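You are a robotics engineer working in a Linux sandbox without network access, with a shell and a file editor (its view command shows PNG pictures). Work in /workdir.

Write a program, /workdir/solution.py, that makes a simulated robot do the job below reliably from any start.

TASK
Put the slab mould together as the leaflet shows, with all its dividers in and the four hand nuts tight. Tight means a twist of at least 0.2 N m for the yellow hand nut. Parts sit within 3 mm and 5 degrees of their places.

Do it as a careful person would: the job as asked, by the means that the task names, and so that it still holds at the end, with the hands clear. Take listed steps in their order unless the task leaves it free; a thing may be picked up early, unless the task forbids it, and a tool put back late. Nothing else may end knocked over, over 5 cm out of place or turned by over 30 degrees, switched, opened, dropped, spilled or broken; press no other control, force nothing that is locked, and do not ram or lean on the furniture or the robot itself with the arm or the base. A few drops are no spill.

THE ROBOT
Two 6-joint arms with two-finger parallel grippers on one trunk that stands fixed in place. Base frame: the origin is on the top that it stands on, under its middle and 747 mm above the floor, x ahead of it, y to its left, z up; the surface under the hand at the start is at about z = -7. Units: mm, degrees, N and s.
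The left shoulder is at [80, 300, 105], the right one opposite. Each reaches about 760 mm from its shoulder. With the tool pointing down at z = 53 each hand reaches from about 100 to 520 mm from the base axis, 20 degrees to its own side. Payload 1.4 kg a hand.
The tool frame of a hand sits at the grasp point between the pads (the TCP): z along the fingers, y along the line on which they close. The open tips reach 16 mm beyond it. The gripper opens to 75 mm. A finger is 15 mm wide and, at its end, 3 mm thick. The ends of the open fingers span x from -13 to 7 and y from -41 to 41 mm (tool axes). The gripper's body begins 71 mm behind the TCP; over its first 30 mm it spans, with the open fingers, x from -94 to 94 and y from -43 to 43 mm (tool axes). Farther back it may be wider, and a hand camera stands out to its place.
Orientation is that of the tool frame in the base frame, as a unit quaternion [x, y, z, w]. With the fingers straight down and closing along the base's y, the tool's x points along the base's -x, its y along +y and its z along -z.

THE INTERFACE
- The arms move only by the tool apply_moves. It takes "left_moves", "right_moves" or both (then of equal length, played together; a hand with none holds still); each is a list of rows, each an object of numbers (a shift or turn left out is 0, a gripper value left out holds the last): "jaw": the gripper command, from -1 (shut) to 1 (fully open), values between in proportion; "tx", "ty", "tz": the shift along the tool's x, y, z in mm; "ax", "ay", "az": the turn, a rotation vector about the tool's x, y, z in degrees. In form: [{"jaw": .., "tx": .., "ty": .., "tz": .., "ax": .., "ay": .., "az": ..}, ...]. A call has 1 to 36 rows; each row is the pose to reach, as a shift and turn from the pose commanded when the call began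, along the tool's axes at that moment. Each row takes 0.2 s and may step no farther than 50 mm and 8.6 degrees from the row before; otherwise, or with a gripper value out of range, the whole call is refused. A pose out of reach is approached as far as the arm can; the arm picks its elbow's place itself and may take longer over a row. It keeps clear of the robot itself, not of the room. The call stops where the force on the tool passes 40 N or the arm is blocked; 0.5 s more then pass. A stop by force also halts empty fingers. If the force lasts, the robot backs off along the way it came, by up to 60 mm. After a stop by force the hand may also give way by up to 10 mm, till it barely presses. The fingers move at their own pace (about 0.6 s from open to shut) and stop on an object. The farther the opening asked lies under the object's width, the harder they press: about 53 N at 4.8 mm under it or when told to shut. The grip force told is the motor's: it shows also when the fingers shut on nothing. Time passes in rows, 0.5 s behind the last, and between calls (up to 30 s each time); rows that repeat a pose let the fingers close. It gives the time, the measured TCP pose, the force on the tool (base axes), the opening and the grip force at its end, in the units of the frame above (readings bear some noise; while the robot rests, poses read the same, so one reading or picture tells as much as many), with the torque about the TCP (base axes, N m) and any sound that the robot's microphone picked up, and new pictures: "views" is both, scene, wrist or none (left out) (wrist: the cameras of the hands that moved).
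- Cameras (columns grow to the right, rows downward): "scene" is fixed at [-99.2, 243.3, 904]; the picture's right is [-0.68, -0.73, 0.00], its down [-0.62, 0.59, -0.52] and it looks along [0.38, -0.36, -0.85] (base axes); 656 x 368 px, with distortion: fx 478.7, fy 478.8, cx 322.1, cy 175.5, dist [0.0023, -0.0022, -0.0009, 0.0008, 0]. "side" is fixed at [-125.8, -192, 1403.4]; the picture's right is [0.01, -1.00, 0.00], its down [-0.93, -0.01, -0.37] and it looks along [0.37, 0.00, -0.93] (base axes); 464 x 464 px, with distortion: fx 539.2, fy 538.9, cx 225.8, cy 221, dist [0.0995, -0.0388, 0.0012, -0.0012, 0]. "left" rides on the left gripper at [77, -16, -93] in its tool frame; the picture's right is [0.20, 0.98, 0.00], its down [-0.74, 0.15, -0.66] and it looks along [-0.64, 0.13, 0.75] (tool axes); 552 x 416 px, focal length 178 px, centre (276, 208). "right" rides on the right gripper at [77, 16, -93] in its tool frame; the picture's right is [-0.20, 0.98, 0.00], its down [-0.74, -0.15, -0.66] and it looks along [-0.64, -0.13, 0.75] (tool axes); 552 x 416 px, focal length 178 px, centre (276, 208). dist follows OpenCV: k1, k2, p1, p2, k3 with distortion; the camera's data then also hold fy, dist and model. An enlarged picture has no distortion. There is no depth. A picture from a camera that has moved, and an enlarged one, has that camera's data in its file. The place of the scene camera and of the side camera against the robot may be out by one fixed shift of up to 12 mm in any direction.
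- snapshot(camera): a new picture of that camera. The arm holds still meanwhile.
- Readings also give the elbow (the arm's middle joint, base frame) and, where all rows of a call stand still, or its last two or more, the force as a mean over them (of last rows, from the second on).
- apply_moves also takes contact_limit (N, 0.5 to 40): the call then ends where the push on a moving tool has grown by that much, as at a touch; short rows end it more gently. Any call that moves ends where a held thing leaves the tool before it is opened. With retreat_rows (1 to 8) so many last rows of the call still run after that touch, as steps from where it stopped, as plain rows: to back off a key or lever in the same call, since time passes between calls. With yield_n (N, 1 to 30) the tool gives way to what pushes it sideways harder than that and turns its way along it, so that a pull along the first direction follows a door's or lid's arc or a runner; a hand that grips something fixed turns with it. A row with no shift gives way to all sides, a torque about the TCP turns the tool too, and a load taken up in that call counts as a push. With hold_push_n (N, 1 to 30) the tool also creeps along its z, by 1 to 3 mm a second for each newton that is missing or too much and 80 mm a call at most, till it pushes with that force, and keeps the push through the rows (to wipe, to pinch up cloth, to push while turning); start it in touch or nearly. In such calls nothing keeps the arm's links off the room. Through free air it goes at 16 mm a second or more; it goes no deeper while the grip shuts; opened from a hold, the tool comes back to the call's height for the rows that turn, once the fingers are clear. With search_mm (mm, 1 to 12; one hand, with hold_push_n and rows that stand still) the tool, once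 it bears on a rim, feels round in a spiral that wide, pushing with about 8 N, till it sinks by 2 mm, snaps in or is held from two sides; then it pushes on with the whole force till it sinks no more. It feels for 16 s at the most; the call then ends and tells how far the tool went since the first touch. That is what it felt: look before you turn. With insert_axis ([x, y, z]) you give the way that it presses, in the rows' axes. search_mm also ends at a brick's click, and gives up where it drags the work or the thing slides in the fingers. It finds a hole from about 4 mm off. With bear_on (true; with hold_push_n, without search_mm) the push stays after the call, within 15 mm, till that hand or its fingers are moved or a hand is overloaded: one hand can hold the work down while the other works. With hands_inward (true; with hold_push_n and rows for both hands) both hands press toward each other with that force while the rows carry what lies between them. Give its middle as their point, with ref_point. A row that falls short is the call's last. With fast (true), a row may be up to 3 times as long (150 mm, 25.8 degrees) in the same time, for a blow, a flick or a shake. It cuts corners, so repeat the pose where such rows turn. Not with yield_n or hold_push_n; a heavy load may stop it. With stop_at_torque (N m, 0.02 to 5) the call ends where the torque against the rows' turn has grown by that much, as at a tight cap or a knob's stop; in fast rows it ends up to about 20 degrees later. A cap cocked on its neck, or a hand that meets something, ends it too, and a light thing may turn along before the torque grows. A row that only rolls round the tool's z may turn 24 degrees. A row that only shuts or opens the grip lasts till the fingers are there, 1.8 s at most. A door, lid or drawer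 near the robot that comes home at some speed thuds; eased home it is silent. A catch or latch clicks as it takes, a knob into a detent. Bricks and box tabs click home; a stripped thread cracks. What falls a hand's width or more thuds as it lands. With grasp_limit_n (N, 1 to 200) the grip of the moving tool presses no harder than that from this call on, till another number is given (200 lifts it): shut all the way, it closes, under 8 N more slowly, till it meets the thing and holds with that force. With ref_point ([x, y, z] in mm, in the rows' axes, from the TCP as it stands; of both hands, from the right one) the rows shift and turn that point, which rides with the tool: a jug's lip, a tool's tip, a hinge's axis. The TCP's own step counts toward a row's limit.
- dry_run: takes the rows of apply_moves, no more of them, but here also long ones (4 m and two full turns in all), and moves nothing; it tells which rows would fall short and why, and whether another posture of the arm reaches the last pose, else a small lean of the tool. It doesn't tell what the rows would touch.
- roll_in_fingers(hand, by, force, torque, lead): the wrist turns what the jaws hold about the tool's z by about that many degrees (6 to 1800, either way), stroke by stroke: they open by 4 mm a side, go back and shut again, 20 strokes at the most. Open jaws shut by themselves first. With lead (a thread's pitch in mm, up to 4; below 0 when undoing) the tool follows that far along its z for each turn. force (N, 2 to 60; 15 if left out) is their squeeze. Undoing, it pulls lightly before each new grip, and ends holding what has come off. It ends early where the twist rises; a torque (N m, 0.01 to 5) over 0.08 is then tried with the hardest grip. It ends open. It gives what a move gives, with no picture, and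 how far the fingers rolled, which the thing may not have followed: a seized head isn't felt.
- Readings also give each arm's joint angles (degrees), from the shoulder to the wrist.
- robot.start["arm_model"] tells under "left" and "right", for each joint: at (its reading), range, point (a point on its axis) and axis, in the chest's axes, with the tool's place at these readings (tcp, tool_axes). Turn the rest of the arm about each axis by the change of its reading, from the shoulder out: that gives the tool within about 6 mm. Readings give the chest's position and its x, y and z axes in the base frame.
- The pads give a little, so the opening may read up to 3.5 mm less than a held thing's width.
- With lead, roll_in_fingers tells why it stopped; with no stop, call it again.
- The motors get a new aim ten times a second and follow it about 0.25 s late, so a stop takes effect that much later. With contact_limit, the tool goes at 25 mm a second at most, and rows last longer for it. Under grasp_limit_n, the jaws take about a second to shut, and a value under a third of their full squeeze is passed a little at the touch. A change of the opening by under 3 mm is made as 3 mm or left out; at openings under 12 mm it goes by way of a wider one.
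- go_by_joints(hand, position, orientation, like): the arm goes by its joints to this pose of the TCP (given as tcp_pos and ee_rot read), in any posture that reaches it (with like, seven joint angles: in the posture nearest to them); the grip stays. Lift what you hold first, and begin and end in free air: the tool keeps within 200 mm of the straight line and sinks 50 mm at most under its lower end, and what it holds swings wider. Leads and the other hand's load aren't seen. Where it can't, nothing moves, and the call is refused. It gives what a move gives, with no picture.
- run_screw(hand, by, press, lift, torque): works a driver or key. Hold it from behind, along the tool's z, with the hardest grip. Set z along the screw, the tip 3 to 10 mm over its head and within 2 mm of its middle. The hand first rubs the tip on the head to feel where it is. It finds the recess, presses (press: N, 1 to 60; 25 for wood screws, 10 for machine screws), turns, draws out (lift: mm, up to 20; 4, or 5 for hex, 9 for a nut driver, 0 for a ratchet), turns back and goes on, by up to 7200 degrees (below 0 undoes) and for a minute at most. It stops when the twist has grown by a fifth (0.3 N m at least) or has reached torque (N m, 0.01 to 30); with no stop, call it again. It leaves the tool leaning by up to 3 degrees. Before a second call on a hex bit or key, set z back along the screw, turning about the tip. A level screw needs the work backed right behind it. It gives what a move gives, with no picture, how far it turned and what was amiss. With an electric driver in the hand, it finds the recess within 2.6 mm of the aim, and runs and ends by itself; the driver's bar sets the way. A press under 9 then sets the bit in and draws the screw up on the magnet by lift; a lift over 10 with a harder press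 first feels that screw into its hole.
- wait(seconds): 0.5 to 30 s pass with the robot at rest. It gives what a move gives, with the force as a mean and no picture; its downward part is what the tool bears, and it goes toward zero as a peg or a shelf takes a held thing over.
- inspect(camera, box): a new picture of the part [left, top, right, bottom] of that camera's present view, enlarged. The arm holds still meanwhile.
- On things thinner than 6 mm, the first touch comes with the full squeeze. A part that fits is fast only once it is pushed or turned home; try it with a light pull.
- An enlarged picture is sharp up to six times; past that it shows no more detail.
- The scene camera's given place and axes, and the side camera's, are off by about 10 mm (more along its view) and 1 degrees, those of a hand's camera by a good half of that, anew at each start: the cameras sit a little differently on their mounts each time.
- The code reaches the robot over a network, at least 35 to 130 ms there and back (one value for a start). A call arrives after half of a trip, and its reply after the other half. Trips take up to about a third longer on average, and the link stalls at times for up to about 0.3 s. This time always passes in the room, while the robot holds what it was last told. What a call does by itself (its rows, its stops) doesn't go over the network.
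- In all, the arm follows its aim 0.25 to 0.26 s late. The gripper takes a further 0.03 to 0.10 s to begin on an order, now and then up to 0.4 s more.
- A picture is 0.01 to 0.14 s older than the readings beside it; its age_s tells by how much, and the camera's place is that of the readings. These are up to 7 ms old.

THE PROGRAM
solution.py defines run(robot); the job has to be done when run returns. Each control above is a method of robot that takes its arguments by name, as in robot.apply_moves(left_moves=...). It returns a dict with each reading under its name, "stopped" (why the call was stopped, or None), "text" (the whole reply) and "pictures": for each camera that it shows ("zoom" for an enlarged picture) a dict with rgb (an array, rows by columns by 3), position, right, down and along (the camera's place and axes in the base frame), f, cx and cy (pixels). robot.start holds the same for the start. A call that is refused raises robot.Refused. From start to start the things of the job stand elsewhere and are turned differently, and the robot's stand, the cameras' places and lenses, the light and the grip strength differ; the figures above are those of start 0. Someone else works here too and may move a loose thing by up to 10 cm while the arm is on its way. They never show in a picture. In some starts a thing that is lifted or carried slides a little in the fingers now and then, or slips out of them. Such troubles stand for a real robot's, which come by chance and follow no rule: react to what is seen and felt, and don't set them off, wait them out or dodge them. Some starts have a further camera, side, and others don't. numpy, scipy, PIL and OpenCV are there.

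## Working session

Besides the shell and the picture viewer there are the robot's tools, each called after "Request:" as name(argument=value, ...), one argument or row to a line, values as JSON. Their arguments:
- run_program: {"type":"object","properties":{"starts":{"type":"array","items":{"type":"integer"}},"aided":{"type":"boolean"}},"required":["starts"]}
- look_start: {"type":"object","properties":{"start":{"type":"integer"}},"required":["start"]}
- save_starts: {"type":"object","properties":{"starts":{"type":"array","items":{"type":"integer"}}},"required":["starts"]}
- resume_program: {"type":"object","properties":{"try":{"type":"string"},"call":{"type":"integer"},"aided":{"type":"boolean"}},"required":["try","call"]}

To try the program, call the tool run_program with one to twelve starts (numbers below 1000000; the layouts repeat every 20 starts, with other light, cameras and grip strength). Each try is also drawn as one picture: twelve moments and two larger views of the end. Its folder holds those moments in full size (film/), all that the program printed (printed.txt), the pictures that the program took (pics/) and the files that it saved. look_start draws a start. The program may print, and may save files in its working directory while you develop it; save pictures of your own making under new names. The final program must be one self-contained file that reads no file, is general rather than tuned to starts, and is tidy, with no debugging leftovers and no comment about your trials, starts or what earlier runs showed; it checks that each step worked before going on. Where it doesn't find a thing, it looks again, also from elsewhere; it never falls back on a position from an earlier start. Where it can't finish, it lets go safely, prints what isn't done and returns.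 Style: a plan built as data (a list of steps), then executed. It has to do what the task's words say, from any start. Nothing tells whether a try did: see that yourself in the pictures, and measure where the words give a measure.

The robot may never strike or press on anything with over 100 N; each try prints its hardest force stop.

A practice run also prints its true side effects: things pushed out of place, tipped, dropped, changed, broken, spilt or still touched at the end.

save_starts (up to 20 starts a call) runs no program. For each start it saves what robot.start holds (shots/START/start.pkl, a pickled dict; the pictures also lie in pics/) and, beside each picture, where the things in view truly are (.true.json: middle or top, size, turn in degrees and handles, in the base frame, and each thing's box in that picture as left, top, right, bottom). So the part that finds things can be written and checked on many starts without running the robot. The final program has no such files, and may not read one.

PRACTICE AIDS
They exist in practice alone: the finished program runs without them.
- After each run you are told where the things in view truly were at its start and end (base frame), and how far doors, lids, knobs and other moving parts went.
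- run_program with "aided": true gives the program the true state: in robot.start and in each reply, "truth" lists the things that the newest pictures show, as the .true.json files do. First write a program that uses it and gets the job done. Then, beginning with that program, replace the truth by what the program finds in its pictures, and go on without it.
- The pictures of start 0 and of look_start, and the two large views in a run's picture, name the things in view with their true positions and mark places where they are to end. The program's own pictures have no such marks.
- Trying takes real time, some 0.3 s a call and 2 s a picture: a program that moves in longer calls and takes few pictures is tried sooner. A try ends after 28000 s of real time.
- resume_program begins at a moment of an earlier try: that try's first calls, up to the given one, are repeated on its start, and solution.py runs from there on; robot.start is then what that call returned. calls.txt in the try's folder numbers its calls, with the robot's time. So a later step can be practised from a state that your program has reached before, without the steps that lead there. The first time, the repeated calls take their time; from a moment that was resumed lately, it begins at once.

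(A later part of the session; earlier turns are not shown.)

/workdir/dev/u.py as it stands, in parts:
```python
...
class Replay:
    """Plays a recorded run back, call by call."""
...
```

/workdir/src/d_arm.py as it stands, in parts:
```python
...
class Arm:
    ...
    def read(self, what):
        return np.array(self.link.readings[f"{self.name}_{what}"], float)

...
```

```bash
cd /workdir && grep -nE "^[0-9]+ (!|hop hand|hop tighten|#|=== STATE (put in hand|tight|check))" runs/018_start47/notes.txt | cut -c1-260 | sed 's/^[0-9]*://' | tail -75
```

```text
140 ! mould at 0.99 0.9 [-0.1  -0.35  0.22  0.12  0.02  0.07]
919 hop hand nut left [ 0.    0.   18.42  0.   -7.    0.  ] 0 [200.99 182.28  72.  ]
949 ! turned 210 4.21 [0.04 0.48 3.32] 0.1
950 ! pulled 3.85 -4.0
962 ! nut left [-0.41 -0.06  0.48  0.11 -0.09  1.37]
962 === STATE put in hand nut 1 873.6
962 hop hand nut left [ 0.   0.  17.5  0.  -0.  60. ] 1 [373.53 176.65  72.  ]
991 ! turned 217 6.55 [-0.97 -3.8   6.15] 0.06
992 ! pulled 6.35 -2.5
1004 ! nut left [-0.05 -0.28  0.06 -0.91  0.21 -1.09]
1004 === STATE put in hand nut 2 920.2
1004 hop hand nut left [  0.     0.    18.42  -3.67  -6.35 -59.92] 2 [191.72 -95.83  72.  ]
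1044 ! turned 217 6.23 [0.18 0.61 5.79] 0.07
1045 ! pulled 6.11 -3.4
1057 ! nut left [-0.43 -0.   -0.01 -0.76  0.08  0.7 ]
1057 === STATE put in hand nut 3 978.4
1057 hop hand nut left [  0.     0.    19.39   0.   -37.     0.  ] 3 [ 364.49 -101.31   72.  ]
1086 ! turned 119 5.1 [-0.97  1.19  4.43] 0.02
1087 ! pulled 5.1 -6.5
1099 ! nut left [ 0.01 -0.44  0.29  0.58 -0.79  0.19]
1099 === STATE put in hand nut 4 1024.0
1099 hop tighten nut left [  0.    0.   17.5   0.   -0.  180. ] 180.0
1183 # 1181.8 ['stopped in row 3 (left hand): the torque grew by the amount asked; the commanded pose is now the measured one']
1214 ! draw [0.12 0.11 0.18 0.21 0.22 0.27 0.28 0.32 0.41 0.42 0.5  0.45 0.4  0.3  0.26 0.17 0.21 0.48 0.54] 4.93
1225 ! tight 0.0 13
1225 === STATE tighten hand nut 1 1211.8
1225 hop tighten nut right [ 0.    0.   18.42  0.   -7.    0.  ] 180.0
1310 # 1375.3 ['stopped in row 12 (right hand): the torque grew by the amount asked; the commanded pose is now the measured one']
1332 ! draw [0.14 0.2  0.24 0.27 0.27 0.3  0.4  0.44 0.48 0.52] 4.75
1343 ! tight 0.3 13
1343 === STATE tighten hand nut 4 1395.5
1343 hop tighten nut left [ 0.    0.   18.42  0.   -7.    0.  ] 180.0
1428 # 1557.4 ['stopped in row 3 (left hand): the torque grew by the amount asked; the commanded pose is now the measured one']
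1451 ! draw [0.19 0.21 0.21 0.27 0.32 0.3  0.36 0.42 0.42 0.49 0.52] 4.95
1462 ! tight 0.6 13
1462 === STATE tighten hand nut 2 1578.5
1462 hop tighten nut right [ 0.   0.  17.5  0.  -0.   0. ] 180.0
1542 # 1737.4 ['stopped in row 14 (right hand): the torque grew by the amount asked; the commanded pose is now the measured one']
1602 ! draw [ 0.02 -0.03  0.05  0.03 -0.01 -0.02  0.02  0.01  0.02  0.01 -0.01  0.02  0.03  0.05 -0.01  0.04  0.07  0.06  0.05  0.03  0.02  0.1   0.02  0.05  0.02  0.03  0.04  0.07  0.01  0.03  0.05 -0.05  0.06  0.06  0.04  0.04  0.01  0.03  0.05  0.01  0.
1615 # 1808.3 ['stopped in row 3 (right hand): the torque grew by the amount asked; the commanded pose is now the measured one']
1639 ! draw [0.11 0.18 0.22 0.2  0.21 0.3  0.28 0.36 0.42 0.41 0.47 0.5 ] 4.79
1650 ! tight 0.42 14
1650 === STATE tighten hand nut 3 1830.3
1650 hop tighten nut right [ 0.   0.  17.5  0.  -0.   0. ] 180.0
1666 ! draw [0.21 0.37 0.48 0.52] 5.12
1677 ! tight 0.37 1
1677 === STATE check that hand nut 3 is still tight 1846.2
1677 hop tighten nut right [ 0.    0.   18.42  0.   -7.    0.  ] 180.0
1693 ! draw [0.2  0.4  0.49 0.48] 4.75
1704 ! tight 0.39 1
1704 === STATE check that hand nut 4 is still tight 1862.3
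1704 hop tighten nut left [ 0.   0.  17.5  0.  -0.   0. ] 180.0
1724 ! draw [0.21 0.27 0.36 0.43 0.43 0.46 0.48] 4.53
1735 ! tight 0.0 1
1735 === STATE check that hand nut 1 is still tight 1888.3
1735 hop tighten nut left [ 0.    0.   18.42  0.   -7.    0.  ] 180.0
1755 # 1906.9 ['stopped in row 3 (left hand): the held thing left the tool; the commanded pose is now the measured one']
1755 ! TROUBLE 1906.9 stopped in row 3 (left hand): the held thing left the tool; the commanded pose is now the measured one
1821 ! mould at 0.81 0.7 [-0.05  0.88 -0.5  -0.12 -0.16  0.3 ]
1821 hop tighten nut left [ 0.    0.   18.42  0.   -7.    0.  ] 180.0
1836 ! draw [0.32 0.49 0.58] 4.4
1847 ! tight 0.57 1
1847 === STATE check that hand nut 2 is still tight 1987.6
```

View /workdir/runs/018_start47/film.png

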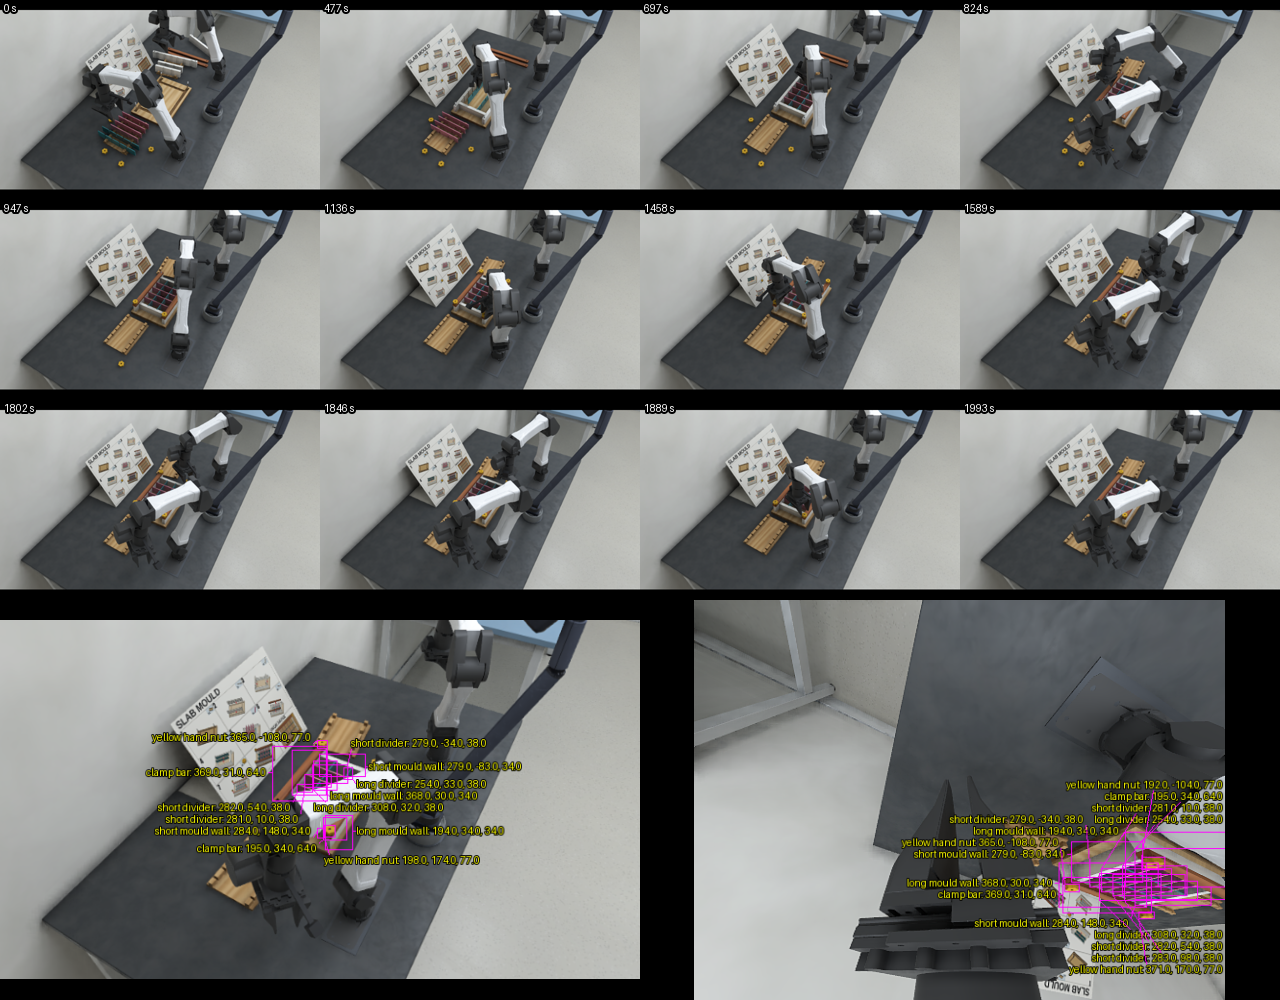

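```bash
cd /workdir && for s in 49 50 51 59; do echo == $s; grep -E "^[0-9]+ (! (draw|tight|TROUBLE|NOT|pulled|turned)|hop tighten)" runs/018_start$s/notes.txt | cut -c1-200 | sed 's/hop tighten nut//; s/stopped in row//; s/; the commanded.*//' | tr -s ' ' ; done
```

```text
== 49
680 ! NOT SEATED
1008 ! turned 210 5.81 [-0.54 -0.54 5.2 ] 0.03
1009 ! pulled 5.41 -4.3
1050 ! turned 231 5.32 [-0.46 -1.02 5.06] 0.07
1051 ! pulled 5.12 -4.6
1091 ! turned 126 5.88 [-0.49 -0.03 6.01] 0.09
1092 ! pulled 6.04 -3.6
1155 ! turned 133 4.74 [ 3.37 -4.05 5.59] 0.04
1156 ! pulled 5.38 -4.7
1168 left [ 0. 0. 17.5 0. -0. 0. ] 180.0
1274 ! draw [0.17 0.2 0.27 0.25 0.26 0.3 0.38 0.43 0.51 0.52] 5.47
1285 ! tight 0.0 13
1285 right [ 0. 0. 19.15 0. -15. 0. ] 120.0
1437 ! draw [0.12 0.14 0.28 0.27 0.28 0.38 0.43 0.47 0.47] 4.32
1448 ! tight 0.69 19
1448 left [ 0. 0. 18.42 0. -7. 0. ] 180.0
1549 ! draw [0.13 0.18 0.21 0.29 0.29 0.34 0.39 0.45 0.47] 4.41
1560 ! tight 1.02 12
1560 right [ 0. 0. 18.42 0. -7. 0. ] 180.0
1668 ! draw [0.15 0.17 0.19 0.26 0.3 0.32 0.36 0.42 0.44 0.5 0.55] 5.07
1679 ! tight 0.01 13
1679 right [ 0. 0. 18.42 0. -7. 0. ] 180.0
1693 ! draw [0.47 0.63] 4.72
1704 ! tight 0.0 1
1704 right [ 0. 0. 19.15 0. -15. 0. ] 120.0
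1719 ! draw [0.36 0.55 0.58] 4.76
1730 ! tight 0.67 1
1730 left [ 0. 0. 17.5 0. -0. 0. ] 180.0
1745 ! draw [0.45 0.54] 4.48
1756 ! tight 0.0 1
1756 left [ 0. 0. 18.42 0. -7. 0. ] 180.0
1771 ! draw [0.39 0.47 0.52] 4.27
1782 ! tight 0.05 1
== 50
907 ! turned 210 6.11 [-0.2 0.18 5.3 ] 0.03
908 ! pulled 5.4 -3.4
949 ! turned 126 6.4 [ 1.52 -0.21 5.68] 0.02
950 ! pulled 6.24 -3.2
1007 ! turned 203 5.97 [-0.56 0.12 5.31] 0.06
1008 ! pulled 5.68 -4.1
1066 ! turned 203 6.2 [-0.81 0.63 5.5 ] 0.07
1067 ! pulled 6.12 -3.7
1079 left [ 0. 0. 17.5 0. -0. 0. ] 180.0
1183 ! draw [0.12 0.14 0.2 0.19 0.18 0.34 0.34 0.37 0.4 0.44 0.48 0.62] 5.2
1194 ! tight 0.1 12
1194 right [ 0. 0. 18.42 0. -7. 0. ] 180.0
1302 ! draw [0.16 0.25 0.25 0.25 0.23 0.37 0.4 0.44 0.44 0.54 0.63] 4.79
1313 ! tight 0.31 13
1313 left [ 0. 0. 19.15 0. -15. 0. ] 120.0
1444 ! TROUBLE 1659.5 12 (left hand): the held thing left the tool
1510 left [ 0. 0. 19.15 0. -15. 0. ] 120.0
1533 ! draw [0.14 0.2 0.2 0.22 0.28 0.31 0.39 0.39 0.44 0.52 0.52] 4.04
1544 ! tight 0.0 1
1544 right [ 0. 0. 17.5 0. -0. 0. ] 180.0
1651 ! draw [0.08 0.12 0.25 0.29 0.24 0.3 0.32 0.37 0.48 0.5 ] 4.47
1662 ! tight 0.11 13
1662 right [ 0. 0. 17.5 0. -0. 0. ] 180.0
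1678 ! draw [0.26 0.44 0.51 0.57] 5.19
1689 ! tight 0.23 1
1689 right [ 0. 0. 18.42 0. -7. 0. ] 180.0
1704 ! draw [0.3 0.47 0.6 ] 4.86
1715 ! tight 0.34 1
1715 left [ 0. 0. 17.5 0. -0. 0. ] 180.0
1732 ! draw [0.2 0.42 0.5 0.6 ] 5.63
1743 ! tight 0.08 1
1743 left [ 0. 0. 19.15 0. -15. 0. ] 120.0
1757 ! draw [0.46 0.52] 3.7
1768 ! tight 0.0 1
== 51
930 ! turned 210 5.89 [0.07 1.12 5.03] 0.07
931 ! pulled 5.08 -2.6
971 ! turned 224 6.37 [ 1.69 -0.2 5.51] 0.09
972 ! pulled 5.85 -5.2
1012 ! turned 133 6.45 [-0.13 0.56 6.24] 0.09
1013 ! pulled 6.23 -3.6
1054 ! turned 126 5.43 [-1.29 1.49 5.2 ] 0.08
1055 ! pulled 5.49 -7.0
1067 left [ 0. 0. 17.5 0. -0. 0. ] 180.0
1175 ! draw [0.12 0.16 0.2 0.22 0.19 0.27 0.26 0.39 0.44 0.44 0.48 0.49] 5.15
1186 ! tight 0.04 13
1186 right [ 0. 0. 19.15 0. -15. 0. ] 120.0
1339 ! draw [0.1 0.16 0.25 0.18 0.27 0.33 0.41 0.41 0.48 0.55] 3.95
1350 ! tight 0.65 19
1350 left [ 0. 0. 18.42 0. -7. 0. ] 180.0
1426 ! draw [ 0.06 0.04 0.01 0.01 0.06 0.07 0.03 0.07 0.06 0.03 0.06 0.01 0.06 0.05 0.07 0.05 0.03 0.06 0.06 0.07 0.06 0.02 0.03 0.06 0.02 0.06 0.03 0.09 0.04 0.02 -0. 
1531 ! draw [0.17 0.29 0.28 0.27 0.32 0.5 0.37 0.47 0.49] 4.16
1542 ! tight 0.76 16
1542 right [ 0. 0. 18.42 0. -7. 0. ] 180.0
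1650 ! draw [0.14 0.2 0.19 0.28 0.17 0.28 0.32 0.4 0.43 0.52 0.54] 4.67
1661 ! tight 0.0 13
1661 right [ 0. 0. 18.42 0. -7. 0. ] 180.0
1676 ! draw [0.38 0.49 0.55] 4.65
1687 ! tight 0.0 1
1687 right [ 0. 0. 19.15 0. -15. 0. ] 120.0
1702 ! draw [0.38 0.52 0.54] 4.28
1713 ! tight 0.25 1
1713 left [ 0. 0. 17.5 0. -0. 0. ] 180.0
1730 ! draw [0.21 0.37 0.49 0.54] 5.49
1741 ! tight 0.0 1
1741 left [ 0. 0. 18.42 0. -7. 0. ] 180.0
1761 ! TROUBLE 1927.7 3 (left hand): the held thing left the tool
1827 left [ 0. 0. 18.42 0. -7. 0. ] 180.0
1844 ! draw [0.27 0.37 0.42 0.48 0.53] 4.4
1855 ! tight 0.98 1
== 59
200 ! TROUBLE 239.2 no way was found to bring a long wall to its seat
266 ! TROUBLE 333.0 no way was found to bring a long wall to its seat
330 ! TROUBLE 419.3 no way was found to bring a long wall to its seat
741 ! TROUBLE 843.0 the long divider does not go into its seat
1323 ! NOT SEATED
1353 ! turned 210 6.52 [-0.08 1.42 5.91] 0.05
1354 ! pulled 5.99 -3.4
1395 ! turned 210 6.01 [-0.8 -1.72 6.07] 0.05
1396 ! pulled 5.83 -4.2
1436 ! turned 119 6.45 [ 0.2 -0.07 5.61] 0.06
1437 ! pulled 6.16 -4.1
1451 ! TROUBLE 1487.1 out of reach
1521 ! TROUBLE 1564.5 out of reach
1616 ! turned 119 5.66 [ 0.61 -1.04 4.82] 0.06
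1617 ! pulled 6.06 -1.0
1629 left [ 0. 0. 17.5 0. -0. 180. ] 180.0
1747 ! draw [0.12 0.19 0.17 0.19 0.24 0.37 0.32 0.58] 4.35
1758 ! tight 1.45 14
1758 right [ 0. 0. 18.42 0. -7. 0. ] 180.0
1868 ! draw [0.09 0.13 0.14 0.16 0.18 0.23 0.21 0.3 0.33 0.38 0.38 0.49 0.5 ] 4.14
1879 ! tight 0.25 13
1879 left [ 0. 0. 18.42 0. -7. 0. ] 180.0
1987 ! draw [0.09 0.15 0.18 0.2 0.27 0.24 0.28 0.35 0.39 0.49 0.46] 4.05
1998 ! tight 0.14 13
1998 right [ 0. 0. 17.5 0. -0. 0. ] 180.0
2105 ! draw [0.12 0.21 0.2 0.29 0.36 0.38 0.36 0.45 0.47 0.48] 4.32
2116 ! tight 0.29 13
2116 right [ 0. 0. 17.5 0. -0. 0. ] 180.0
2139 ! draw [0.34 0.39 0.47 0.35 0.32 0.32 0.23 0.17 0.25 0.46 0.52] 4.71
2150 ! tight 0.32 1
2150 right [ 0. 0. 18.42 0. -7. 0. ] 180.0
2165 ! draw [0.3 0.48 0.53] 4.56
2176 ! tight 0.8 1
2176 left [ 0. 0. 17.5 0. -0. 0. ] 180.0
2193 ! draw [0.2 0.4 0.55 0.46] 4.74
2204 ! tight 0.61 1
2204 left [ 0. 0. 18.42 0. -7. 0. ] 180.0
2222 ! TROUBLE 2539.3 3 (left hand): the held thing left the tool
2288 left [ 0. 0. 18.42 0. -7. 0. ] 180.0
2306 ! draw [0.23 0.38 0.4 0.44 0.46 0.5 ] 4.48
2317 ! tight 0.14 1
```

```bash
cd /workdir && cat dev/u.py | head -90; cat dev/pl.py; cat dev/build.py
```

```text
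import sys,glob,pickle,json,time
for _f in sorted(glob.glob('/workdir/src/[a-y]_*.py')): exec(compile(open(_f).read(),_f,'exec'))
np.set_printoptions(suppress=True,linewidth=170,precision=2)
def load(path):
    d=json.load(open(path+'.json'));d['rgb']=cv2.imread(path+'.png')[:,:,::-1].copy();return View(d)
def mont(ims,c,out='/workdir/tmp/a.png'):
    h=max(i.shape[0] for i in ims);w=max(i.shape[1] for i in ims);o=[]
    for i in ims:
        a=np.zeros((h,w,3),np.uint8);a[:i.shape[0],:i.shape[1]]=i;o.append(a)
    while len(o)%c:o.append(o[0]*0)
    cv2.imwrite(out,np.vstack([np.hstack(o[i:i+c]) for i in range(0,len(o),c)]))
def img(v,k=1,gamma=1): return np.clip(cv2.resize((v.rgb[:,:,::-1]/255)**gamma*255,None,fx=k,fy=k,interpolation=cv2.INTER_CUBIC),0,255).astype(np.uint8)
def dots(im,px,col=(0,255,0),k=1,r=10):
    for p in px:
        if np.abs(p).max()<5000:cv2.circle(im,tuple(np.round(((p+.5)*k-.5)*16).astype(int).tolist()),r,col,-1,cv2.LINE_AA,4)
    return im
def draw(v,bodies,X,im=None,k=1,txt=None):
    if im is None: im=img(v,k)
    e=Edges(v,bodies,X)
    if len(e.points):
        pl,st=e.candidates(3,2);ok=np.abs(pl).min(1)<.8
        dots(im,e.pixels[ok],(0,255,0),k);dots(im,e.pixels[~ok],(0,0,255),k)
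    if txt:cv2.putText(im,txt,(3,14),0,.5,(0,255,255),1)
    return im
def rect(v,X,z,x0,x1,y0,y1,k,axes=(0,1,2)):
    A,B=np.meshgrid(np.arange(x0,x1,1/k),np.arange(y1,y0,-1/k));P=np.zeros(A.shape+(3,));P[...,axes[0]]=A;P[...,axes[1]]=B;P[...,axes[2]]=z
    px=v.project(apply(X,P));return (v.colours(px)[:,:,::-1]*v.shows(px,0)[...,None]).astype(np.uint8).copy()
def bundle(groups,make,g,free,rounds=3,pri=None):
    """groups: list of [views,X]; make(g)->Shape with the same cut topology."""
    g=np.array(g,float)
    for it in range(rounds):
        sh=make(g);B=[Body(sh,np.eye(4))];H=np.eye(len(free))*1e-2;b=np.zeros(len(free));dc=[];sup=[]
        for j in free:
            e=g.copy();e[j]+=.01;dc.append([(c2-c)/.01 for c,c2 in zip(cuts(sh),cuts(make(e)))])
        for G in groups:
            f=fit_pose(G[0],B,G[1],spread(2,2,2,1,1,1),search=False);G[1]=f.pose;sup.append(f.support);A=[];r=[];w=[]
            for v in G[0]:
                e=Edges(v,B,G[1])
                if not len(e.points):continue
                m,J=e.offsets(G[1]);gap,wt=nearest_steps(*e.candidates(4,3),m,1.5 if it<rounds-2 else .8)
                Jg=np.stack([(J[:,:3]*np.stack([np.interp(e.points[:,a],cuts(sh)[a],d[a]) for a in range(3)],1)).sum(1) for d in dc],1)
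                A.append(np.c_[J,Jg]);r.append(gap);w.append(wt)
            if not A:continue
            A,r,w=map(np.concatenate,(A,r,w));M=A.T@(A*w[:,None]);y=A.T@(w*r);K=M[6:,:6]@inv(M[:6,:6]+np.eye(6)*1e-2)
            H+=M[6:,6:]-K@M[:6,6:];b+=y[6:]-K@y[:6]
        g[free]+=np.linalg.solve(H,b);print(g,round(np.mean(sup),3))
    print('sd',np.sqrt(np.diag(inv(H))));return g
def cuts(sh): return [np.unique(sh.boxes[:,a].round(6)) for a in range(3)]
def pv(l): return View(list(l['pics'].values())[0])
def grid(im,x0,y1,k,st=5):
    for a in range(-1000,1000,st):
        X=int(round((a-x0)*k));Y=int(round((y1-a)*k))
        if 0<=X<im.shape[1]:im[::5,X]=(255,0,0);cv2.putText(im,str(a),(X,10),0,.35,(0,255,0))
        if 0<=Y<im.shape[0]:im[Y,::5]=(255,0,0);cv2.putText(im,str(a),(0,Y),0,.35,(0,255,0))
    return im
class Replay:
    """Plays a recorded run back, call by call."""
    class Refused(Exception):pass
    def __init__(s,run):
        s.dir=glob.glob(f'/workdir/runs/{run}*')[0];s.start,s.log=pickle.load(open(s.dir+'/log.pkl','rb'));s.i=0
        fs=sorted(glob.glob(s.dir+'/pics/*.png'),key=lambda f:int(f.split('/')[-1].split('_')[0]))
        idx=[i for i,l in enumerate(s.log) if l[2].get('pictures')];s.files=dict(zip(idx,fs[-len(idx):]))
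    def get(s,i):
        r=dict(s.log[i][2])
        if i in s.files:r['pictures']={c:dict(p,rgb=cv2.imread(s.files[i])[:,:,::-1].copy()) for c,p in r['pictures'].items()}
        return r
    def __getattr__(s,name):
        def f(**k):
            assert s.log[s.i][0]==name,(s.i,s.log[s.i][0],name);s.i+=1;return s.get(s.i-1)
        return f
def offline_arm(name,d):
    a=Arm.__new__(Arm);a.name=name;a.side=SIDES[name];a.given_mount=d['mount'];a.errors=d['errors'];a.errors_cov=d['cov'];a.sightings=[(s,shift(z=3)@c,w) for s,c,w in d['sightings']];a.tips=list(d['tips']);a.jaw=75.;a.calibrate();return a
def survey(run):
    R=Replay(run);S=pickle.load(open(R.dir+'/survey.pkl','rb'));arms={n:offline_arm(n,S[n]) for n in SIDES};V=[]
    for n,a in arms.items():
        for i,st,op in S[n]['V']:
            v=View(list(R.get(i)['pictures'].values())[0]);v.state,v.opening,v.arm=st,op,a;a.place_view(v);V.append(v)
    for a in arms.values():
        a.cast=colour_cast([v for v in V[::2] if v.arm is a],S['plate'])
        for v in V:
            if v.arm is a:v.rgb/=a.cast
    return R,S,arms,V
exec(open('/workdir/dev/u.py').read())
import os
def bench_for(run):
    R,S,arms,V=survey(run);b=Bench.__new__(Bench);b.arms=list(arms.values());b.plate=S['plate'];b.seated={};b.rack_slots=[]
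    f=f'tmp/bench_{run}.pkl'
    if not os.path.exists(f):
        b.read_survey(V);pickle.dump(([(p.kind.name,p.pose) for p in b.loose],b.rack_slots,b.ground,b.bare),open(f,'wb'))
    l,b.rack_slots,b.ground,b.bare=pickle.load(open(f,'rb'));b.loose=[Part(KINDS[n],p) for n,p in l];return b
def desc(h):
    yaw,lean,pitch=Rotation.from_matrix(h.grasp[:3,:3]).as_euler('ZXY',degrees=True)
    return f"{h.arm.name[0]}{wrap(180-pitch):.0f}"+(f"@{norm(h.grasp[:2,3]):.0f}" if 4<norm(h.grasp[:2,3])<60 else '')+('' if h.seat is not None else f">({h.goal[0,3]:.0f},{h.goal[1,3]:.0f},{h.goal[2,3]:.0f})")
if __name__=='__main__':
  for run in sys.argv[1:]:
    b=bench_for(run);t=time.time();print(run,len(b.loose),end=' ')
    for k in KINDS.values():
        while b.free_seats(k):
            try:p,hops=b.choose(k)
            except Trouble as e:
                print('FAIL',end=' ');p=[p for p in b.loose if p.kind is k][0];seat=b.free_seats(k)[0]
            else:print(''.join(map(desc,hops)),end=' ');seat=hops[-1].seat
            b.loose.remove(p);b.seated[k.name,seat]=Body(k.shape,k.seats[seat])
        print('|',end=' ')
    print(round(time.time()-t),'s')
import sys,glob
s=''.join(open(f).read() for f in sorted(glob.glob('/workdir/src/[a-y]_*.py')))
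if len(sys.argv)>1:
    s=s.replace('\ndef run(robot):','\ndef real_run(robot):')+open('/workdir/dev/rec.py').read()+''.join(open(a).read() if a.endswith('.py') else a+'\n' for a in sys.argv[1:])
compile(s,'solution.py','exec');open('/workdir/solution.py','w').write(s);print(len(s.split('\n')),'lines')
```

```bash
cd /workdir && cat > tmp/q.py <<'E'
exec(open('/workdir/dev/u.py').read())
for run,n,h in(('018_start47',1755,'left'),('018_start50',1444,'left'),('018_start51',1761,'left'),('018_start59',2222,'left'),('018_start59',2139,'right'),('018_start47',1214,'left')):
    R=Replay(run);print(run,n)
    for i in range(n-11,n):
        nm,k,r=R.log[i]
        if nm=='apply_moves':print('  ',i,len(k[h+'_moves']),{a:b for a,b in k.items() if 'moves' not in a},r[h+'_grip_width'],r[h+'_finger_force'],r[h+'_moment'],r[h+'_wrist_force'],r[h+'_joint angles'][-1])
E
python3 tmp/q.py; for s in 41 43 53 59; do echo == $s; grep -E "^[0-9]+ (! (TROUBLE)|hop hand|part|#|set down)" runs/018_start$s/notes.txt | awk '/hop hand/{f=1} f' | cut -c1-230 | tr -s ' ' | head -16; done
```

```text
018_start47 1755
   1744 4 {} 41.4 0.1 [0.0, 0.07, -0.04] [0.3, 0.3, 0.9] 88.2
   1745 2 {'fast': True} 41.4 0.0 [0.09, 0.01, 0.07] [1.8, -0.9, 0.7] 54.7
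   1746 2 {'grasp_limit_n': 200} 24.1 50.2 [0.28, 0.16, -0.01] [-1.2, -0.9, 0.2] 54.4
   1747 3 {} 24.1 49.9 [0.3, 0.23, 0.29] [0.7, -1.7, 0.3] 53.5
   1748 3 {} 24.1 49.8 [0.37, 0.18, 0.45] [-0.6, -2.8, 0.7] 50.7
   1749 3 {} 24.1 49.8 [0.42, 0.26, 0.46] [0.6, -4.1, -0.9] 46.9
   1750 3 {} 24.1 49.9 [0.29, 0.33, 0.49] [0.5, -1.4, 0.1] 43.5
   1751 3 {} 23.7 50.1 [0.25, 0.1, 0.18] [-0.5, -1.2, 0.2] 38.1
   1752 3 {} 23.3 49.3 [0.26, 0.13, 0.19] [-0.4, -0.7, -0.7] 34.2
   1753 3 {} 22.9 50.2 [0.46, 0.13, 0.29] [1.3, -2.8, 0.6] 31.1
   1754 3 {} 0.0 25.7 [0.03, 0.01, 0.05] [1.1, 0.2, 0.4] 25.7
018_start50 1444
   1436 7 {'fast': True} 40.8 0.0 [-0.03, -0.04, -0.03] [-6.2, 3.6, -3.0] 57.2
   1437 2 {'grasp_limit_n': 15} 24.4 14.3 [-0.15, -0.09, 0.02] [-0.6, 0.2, -0.3] 57.4
   1438 18 {'stop_at_torque': 0.15} 24.4 14.2 [-0.07, -0.2, 0.12] [-7.5, 0.9, -0.6] -59.4
   1439 1 {} 24.4 14.3 [0.06, 0.05, -0.01] [0.5, -2.1, 3.5] -59.2
   1440 2 {'grasp_limit_n': 200} 41.6 0.0 [-0.03, 0.01, -0.01] [0.3, -1.1, 0.0] -59.4
   1441 7 {'fast': True} 41.6 0.1 [0.03, -0.05, -0.05] [-6.1, 4.2, -2.6] 59.0
   1442 2 {'grasp_limit_n': 15} 24.4 13.7 [-0.04, -0.01, 0.01] [-0.7, 1.2, 0.3] 59.4
   1443 18 {'stop_at_torque': 0.15} 0.0 1.8 [-0.02, 0.0, -0.01] [-0.2, -0.5, -0.4] -12.9
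018_start51 1761
   1750 4 {} 41.3 0.0 [-0.01, 0.0, 0.01] [0.5, -0.8, 1.7] 86.0
   1751 2 {'fast': True} 41.3 0.0 [-0.03, -0.07, 0.07] [-5.5, 1.5, -2.2] 65.3
   1752 2 {'grasp_limit_n': 200} 24.1 51.1 [0.06, 0.08, -0.02] [0.0, -0.4, -0.4] 65.5
   1753 3 {} 24.1 50.5 [0.19, 0.2, 0.23] [1.9, -2.3, 0.3] 64.1
   1754 3 {} 24.1 51.1 [0.35, 0.36, 0.37] [1.3, -2.0, 0.6] 61.3
   1755 3 {} 23.8 51.4 [0.14, 0.15, 0.42] [-0.6, -0.9, -0.3] 57.6
   1756 3 {} 23.8 50.1 [0.23, 0.3, 0.46] [0.5, -1.1, 0.3] 54.3
   1757 3 {} 23.1 50.8 [0.16, 0.2, 0.12] [1.6, -0.1, -0.7] 48.2
   1758 3 {} 22.8 51.4 [0.2, 0.14, 0.16] [0.8, -0.7, 1.5] 44.8
   1759 3 {} 22.8 50.6 [0.26, 0.28, 0.25] [2.1, -1.3, 1.2] 41.3
   1760 3 {} 0.0 27.4 [0.0, -0.04, -0.01] [0.2, -0.6, 0.0] 35.7
018_start59 2222
   2213 4 {} 41.4 0.1 [0.01, 0.02, 0.02] [1.5, -0.9, 1.1] 84.0
   2214 2 {'fast': True} 41.4 0.0 [0.01, 0.04, 0.04] [-2.8, 1.5, -1.6] 55.2
   2215 2 {'grasp_limit_n': 200} 24.1 53.9 [0.05, 0.17, 0.05] [0.3, -0.3, 0.4] 55.2
   2216 3 {} 24.1 54.5 [0.4, 0.36, 0.29] [-0.4, -2.5, -0.2] 54.2
   2217 3 {} 23.8 54.2 [-0.01, 0.04, 0.4] [0.1, -0.9, 0.7] 50.6
   2218 3 {} 23.0 54.2 [0.08, 0.0, -0.03] [-0.2, -1.3, -0.3] 44.7
   2219 3 {} 22.3 53.8 [0.12, 0.12, 0.06] [3.1, -1.7, -0.4] 40.7
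   2220 3 {} 22.0 53.9 [0.07, 0.15, 0.14] [0.6, -0.3, 0.1] 37.7
   2221 3 {} 0.0 28.8 [-0.03, -0.02, 0.04] [-0.2, 0.9, 0.1] 32.9
018_start59 2139
   2128 3 {} 24.1 53.5 [0.13, -0.15, 0.33] [-0.8, -1.9, 0.0] -62.8
   2129 3 {} 24.5 54.0 [-0.03, 0.24, 0.41] [0.4, -1.2, -0.2] -60.0
   2130 3 {} 24.5 54.0 [-0.06, 0.29, 0.49] [0.2, -1.1, 0.6] -56.9
   2131 3 {} 24.5 54.1 [0.0, 0.06, 0.36] [-0.8, -0.4, 1.5] -52.8
   2132 3 {} 24.5 53.9 [-0.06, 0.09, 0.33] [1.1, -1.3, 0.3] -48.7
   2133 3 {} 24.5 54.0 [-0.05, 0.2, 0.34] [0.4, 0.5, -0.5] -45.4
   2134 3 {} 24.5 54.5 [-0.1, 0.14, 0.24] [-0.7, -0.7, 0.1] -40.9
   2135 3 {} 24.1 53.9 [-0.13, 0.15, 0.18] [0.9, 0.4, 0.8] -37.5
   2136 3 {} 24.1 54.4 [0.0, -0.06, 0.25] [0.1, -1.4, 0.6] -34.3
   2137 3 {} 24.1 53.9 [-0.03, -0.02, 0.46] [-0.2, -1.0, 0.2] -32.1
   2138 3 {} 24.5 54.0 [0.03, 0.09, 0.53] [-0.5, -0.1, 0.6] -29.1
018_start47 1214
   1203 3 {} 24.4 50.3 [0.12, -0.04, 0.42] [-0.6, 1.2, 0.2] 41.0
   1204 3 {} 24.4 50.3 [0.3, -0.05, 0.43] [-1.4, 0.6, -0.2] 37.9
   1205 3 {} 24.4 49.9 [0.25, -0.05, 0.51] [0.1, 1.4, 0.7] 35.3
   1206 3 {} 24.4 50.3 [0.16, 0.1, 0.45] [-1.1, 0.2, -0.2] 31.6
   1207 3 {} 24.4 50.2 [0.13, 0.06, 0.4] [0.4, 0.2, 0.6] 27.9
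   1208 3 {} 24.4 50.0 [0.1, 0.12, 0.3] [0.4, -0.4, 0.1] 24.2
   1209 3 {} 24.4 49.9 [-0.04, -0.07, 0.26] [-0.8, 0.8, -1.1] 21.0
   1210 3 {} 24.1 50.2 [0.25, -0.01, 0.18] [-0.8, -1.0, -0.6] 17.1
   1211 3 {} 24.1 49.8 [0.33, -0.1, 0.22] [-0.1, -1.6, 0.0] 14.3
   1212 3 {} 24.1 50.2 [0.03, -0.1, 0.48] [-0.4, 0.0, -0.2] 12.2
   1213 3 {} 24.4 50.4 [0.16, -0.04, 0.55] [0.5, -1.3, -0.2] 9.8
== 41
1120 hop hand nut left [ 0. 0. 18.42 0. -7. 0. ] 0 [227.96 210.38 72. ]
1124 part sup 0.98 n 200 sd [0.33 0.11 0.39 0.37 0.32 0.5 ] [ 1.06 0.65 2.09 0.22 -0.35 0.14]
1162 hop hand nut left [ 0. 0. 18.42 3.67 -6.35 59.92] 2 [226.55 -67.53 72. ]
1165 part sup 0.99 n 202 sd [0.14 0.33 0.38 0.33 0.35 0.5 ] [ 2.65 1.67 3.19 0.52 -0.15 0.37]
1204 hop hand nut left [ 0. 0. 18.42 3.67 -6.35 59.92] 1 [400.89 209.22 72. ]
1208 part sup 0.20 n 41 sd [0.46 0.82 1.1 0.44 0.42 1.26] [ 4.99 0.36 0.34 -0.09 -0.06 0.04]
1208 ! TROUBLE 1124.8 the hand nut is not where it was
1274 hop hand nut left [ 0. 0. 18.42 3.67 -6.35 59.92] 1 [399.79 209.49 72. ]
1277 part sup 0.16 n 33 sd [0.47 0.8 1.11 0.44 0.42 1.28] [ 5.88 -0.17 0.64 -0.04 -0.05 -0.14]
1277 ! TROUBLE 1197.5 the hand nut is not where it was
1343 hop hand nut left [ 0. 0. 18.42 3.67 -6.35 59.92] 1 [400.01 210.3 72. ]
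1346 part sup 0.19 n 38 sd [0.46 0.82 1.12 0.44 0.42 1.26] [ 3.46 1.56 0.27 -0.07 -0.04 0.09]
1346 ! TROUBLE 1271.2 the hand nut is not where it was
1412 hop hand nut left [ 0. 0. 18.42 3.67 -6.35 59.92] 1 [401.28 208.82 72. ]
1415 part sup 0.17 n 35 sd [0.47 0.83 1.13 0.44 0.42 1.25] [ 2.8 1.74 0.34 -0.06 -0.03 0.1 ]
1415 ! TROUBLE 1343.0 the hand nut is not where it was
== 43
1164 hop hand nut left [ 0. 0. 18.42 0. -7. 0. ] 0 [193.04 194.56 72. ]
1168 part sup 0.99 n 202 sd [0.33 0.12 0.38 0.37 0.33 0.5 ] [ 0.68 0.22 0.99 0.05 -0.22 0. ]
1207 hop hand nut left [ 0. 0. 18.42 0. -7. 0. ] 1 [366.05 194.73 72. ]
1210 part sup 0.98 n 198 sd [0.32 0.11 0.39 0.37 0.32 0.49] [-1.91 0.11 1.15 0.12 -0.22 -0.06]
1259 hop hand nut left [ 0. 0. 18.42 0. -7. 0. ] 2 [193.15 -83.3 72. ]
1262 part sup 0.98 n 198 sd [0.32 0.11 0.38 0.37 0.32 0.49] [ 0.35 -0.49 1.06 0.14 -0.21 0.24]
1312 ! TROUBLE 1336.7 no way was found to bring a hand nut to its seat
1378 ! TROUBLE 1406.2 no way was found to bring a hand nut to its seat
1442 ! TROUBLE 1471.4 no way was found to bring a hand nut to its seat
1506 ! TROUBLE 1536.3 no way was found to bring a hand nut to its seat
1570 ! TROUBLE 1600.1 no way was found to bring a hand nut to its seat
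== 53
942 hop hand nut right [ 0. 0. 18.42 3.67 -6.35 59.92] 3 [ 334.53 -236.17 72. ]
945 part sup 0.93 n 189 sd [0.26 0.29 0.4 0.34 0.34 0.53] [ 0.59 -1.56 1.82 0.24 -0.16 0.15]
983 hop hand nut left [ 0. 0. 18.42 -3.67 -6.35 -59.92] 1 [347.92 40.73 72. ]
987 part sup 0.96 n 196 sd [0.2 0.26 0.38 0.33 0.35 0.49] [ 0.56 -0.49 2.44 -0.09 -0.33 0.03]
1025 hop hand nut left [ 0. 0. 19.52 0. -22. 0. ] 0 [175.25 48.85 72. ]
1028 part sup 0.99 n 201 sd [0.43 0.1 0.36 0.33 0.3 0.54] [-0.57 0.72 1.76 0.15 -0.41 -0.59]
1067 hop hand nut left [ 0. 0. 19. -22.47 -38.93 -57.05] 2 [ 162.37 -228.47 72. ]
1070 part sup 0.93 n 190 sd [0.32 0.44 0.23 0.25 0.26 0.63] [ 1.39 -0.5 1.47 0.02 -0.34 0.01]
1076 # 1079.4 ['left hand out of reach, approached as far as the arm can: row 26 (row 26: the arm would meet the other arm; short by 34.0 mm and 2.0 degrees)']
1076 ! TROUBLE 1079.4 out of reach
1081 set down [ 2. 0.75 0.34 -0.34 -0.76 0.08]
1150 hop hand nut left [ 0. 0. 19. -22.47 -38.93 -57.05] 2 [ 163.15 -228.42 72. ]
1153 part sup 0.96 n 195 sd [0.33 0.48 0.24 0.25 0.26 0.65] [ 0.45 1.31 1.55 -0.07 -0.37 0.12]
1159 # 1193.0 ['left hand out of reach, approached as far as the arm can: row 26 (row 26: the arm would meet the other arm; short by 33.0 mm and 2.0 degrees)']
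1159 ! TROUBLE 1193.0 out of reach
1164 set down [ 1.2 0.47 0.35 -0.24 -0.59 -0.06]
== 59
1323 hop hand nut left [ 0. 0. 18.42 0. -7. 0. ] 0 [250.53 163.2 72. ]
1327 part sup 0.97 n 197 sd [0.36 0.1 0.41 0.37 0.32 0.52] [ 0.86 -0.53 1.97 0.24 -0.31 -0.09]
1366 hop hand nut left [ 0. 0. 18.42 3.67 -6.35 59.92] 1 [423.87 156.83 72. ]
1369 part sup 0.98 n 197 sd [0.18 0.35 0.42 0.35 0.35 0.52] [ 0.75 -1.7 1.36 0.3 -0.17 -0.03]
1408 hop hand nut left [ 0. 0. 19.52 0. -22. 0. ] 2 [ 241.27 -115.11 72. ]
1411 part sup 0.97 n 197 sd [0.48 0.1 0.35 0.32 0.29 0.57] [ 0.74 -0.88 1.68 0.15 -0.43 0.03]
1449 hop hand nut right [ 0. 0. 19.39 0. -37. 0. ] 3 [ 413.42 -121.84 72. ]
1451 # 1487.1 ['right hand out of reach, approached as far as the arm can: row 31 (row 31: the arm would meet the other arm; short by 4.0 mm and 0.0 degrees)']
1451 ! TROUBLE 1487.1 out of reach
1516 hop hand nut right [ 0. 0. 19.39 0. -37. 0. ] 3 [ 413.14 -121.1 72. ]
1519 part sup 1.00 n 206 sd [0.47 0.12 0.22 0.26 0.24 0.58] [ 0.31 -0.69 0.46 -0.03 -0.27 -0.03]
1521 # 1564.5 ["right hand out of reach, approached as far as the arm can: row 2 (row 2: the arm would meet the robot's body; short by 6.0 mm and 0.0 degrees)"]
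1521 ! TROUBLE 1564.5 out of reach
1587 hop hand nut right [ 0. 0. 19.39 0. -37. 0. ] 3 [ 413.56 -121.1 72. ]
1590 part sup 0.99 n 203 sd [0.49 0.12 0.22 0.27 0.24 0.61] [-1.28 -0.18 0.76 0.01 -0.29 0.2 ]
1727 # 1856.0 ['stopped in row 3 (left hand): the torque grew by the amount asked; the commanded pose is now the measured one']
```

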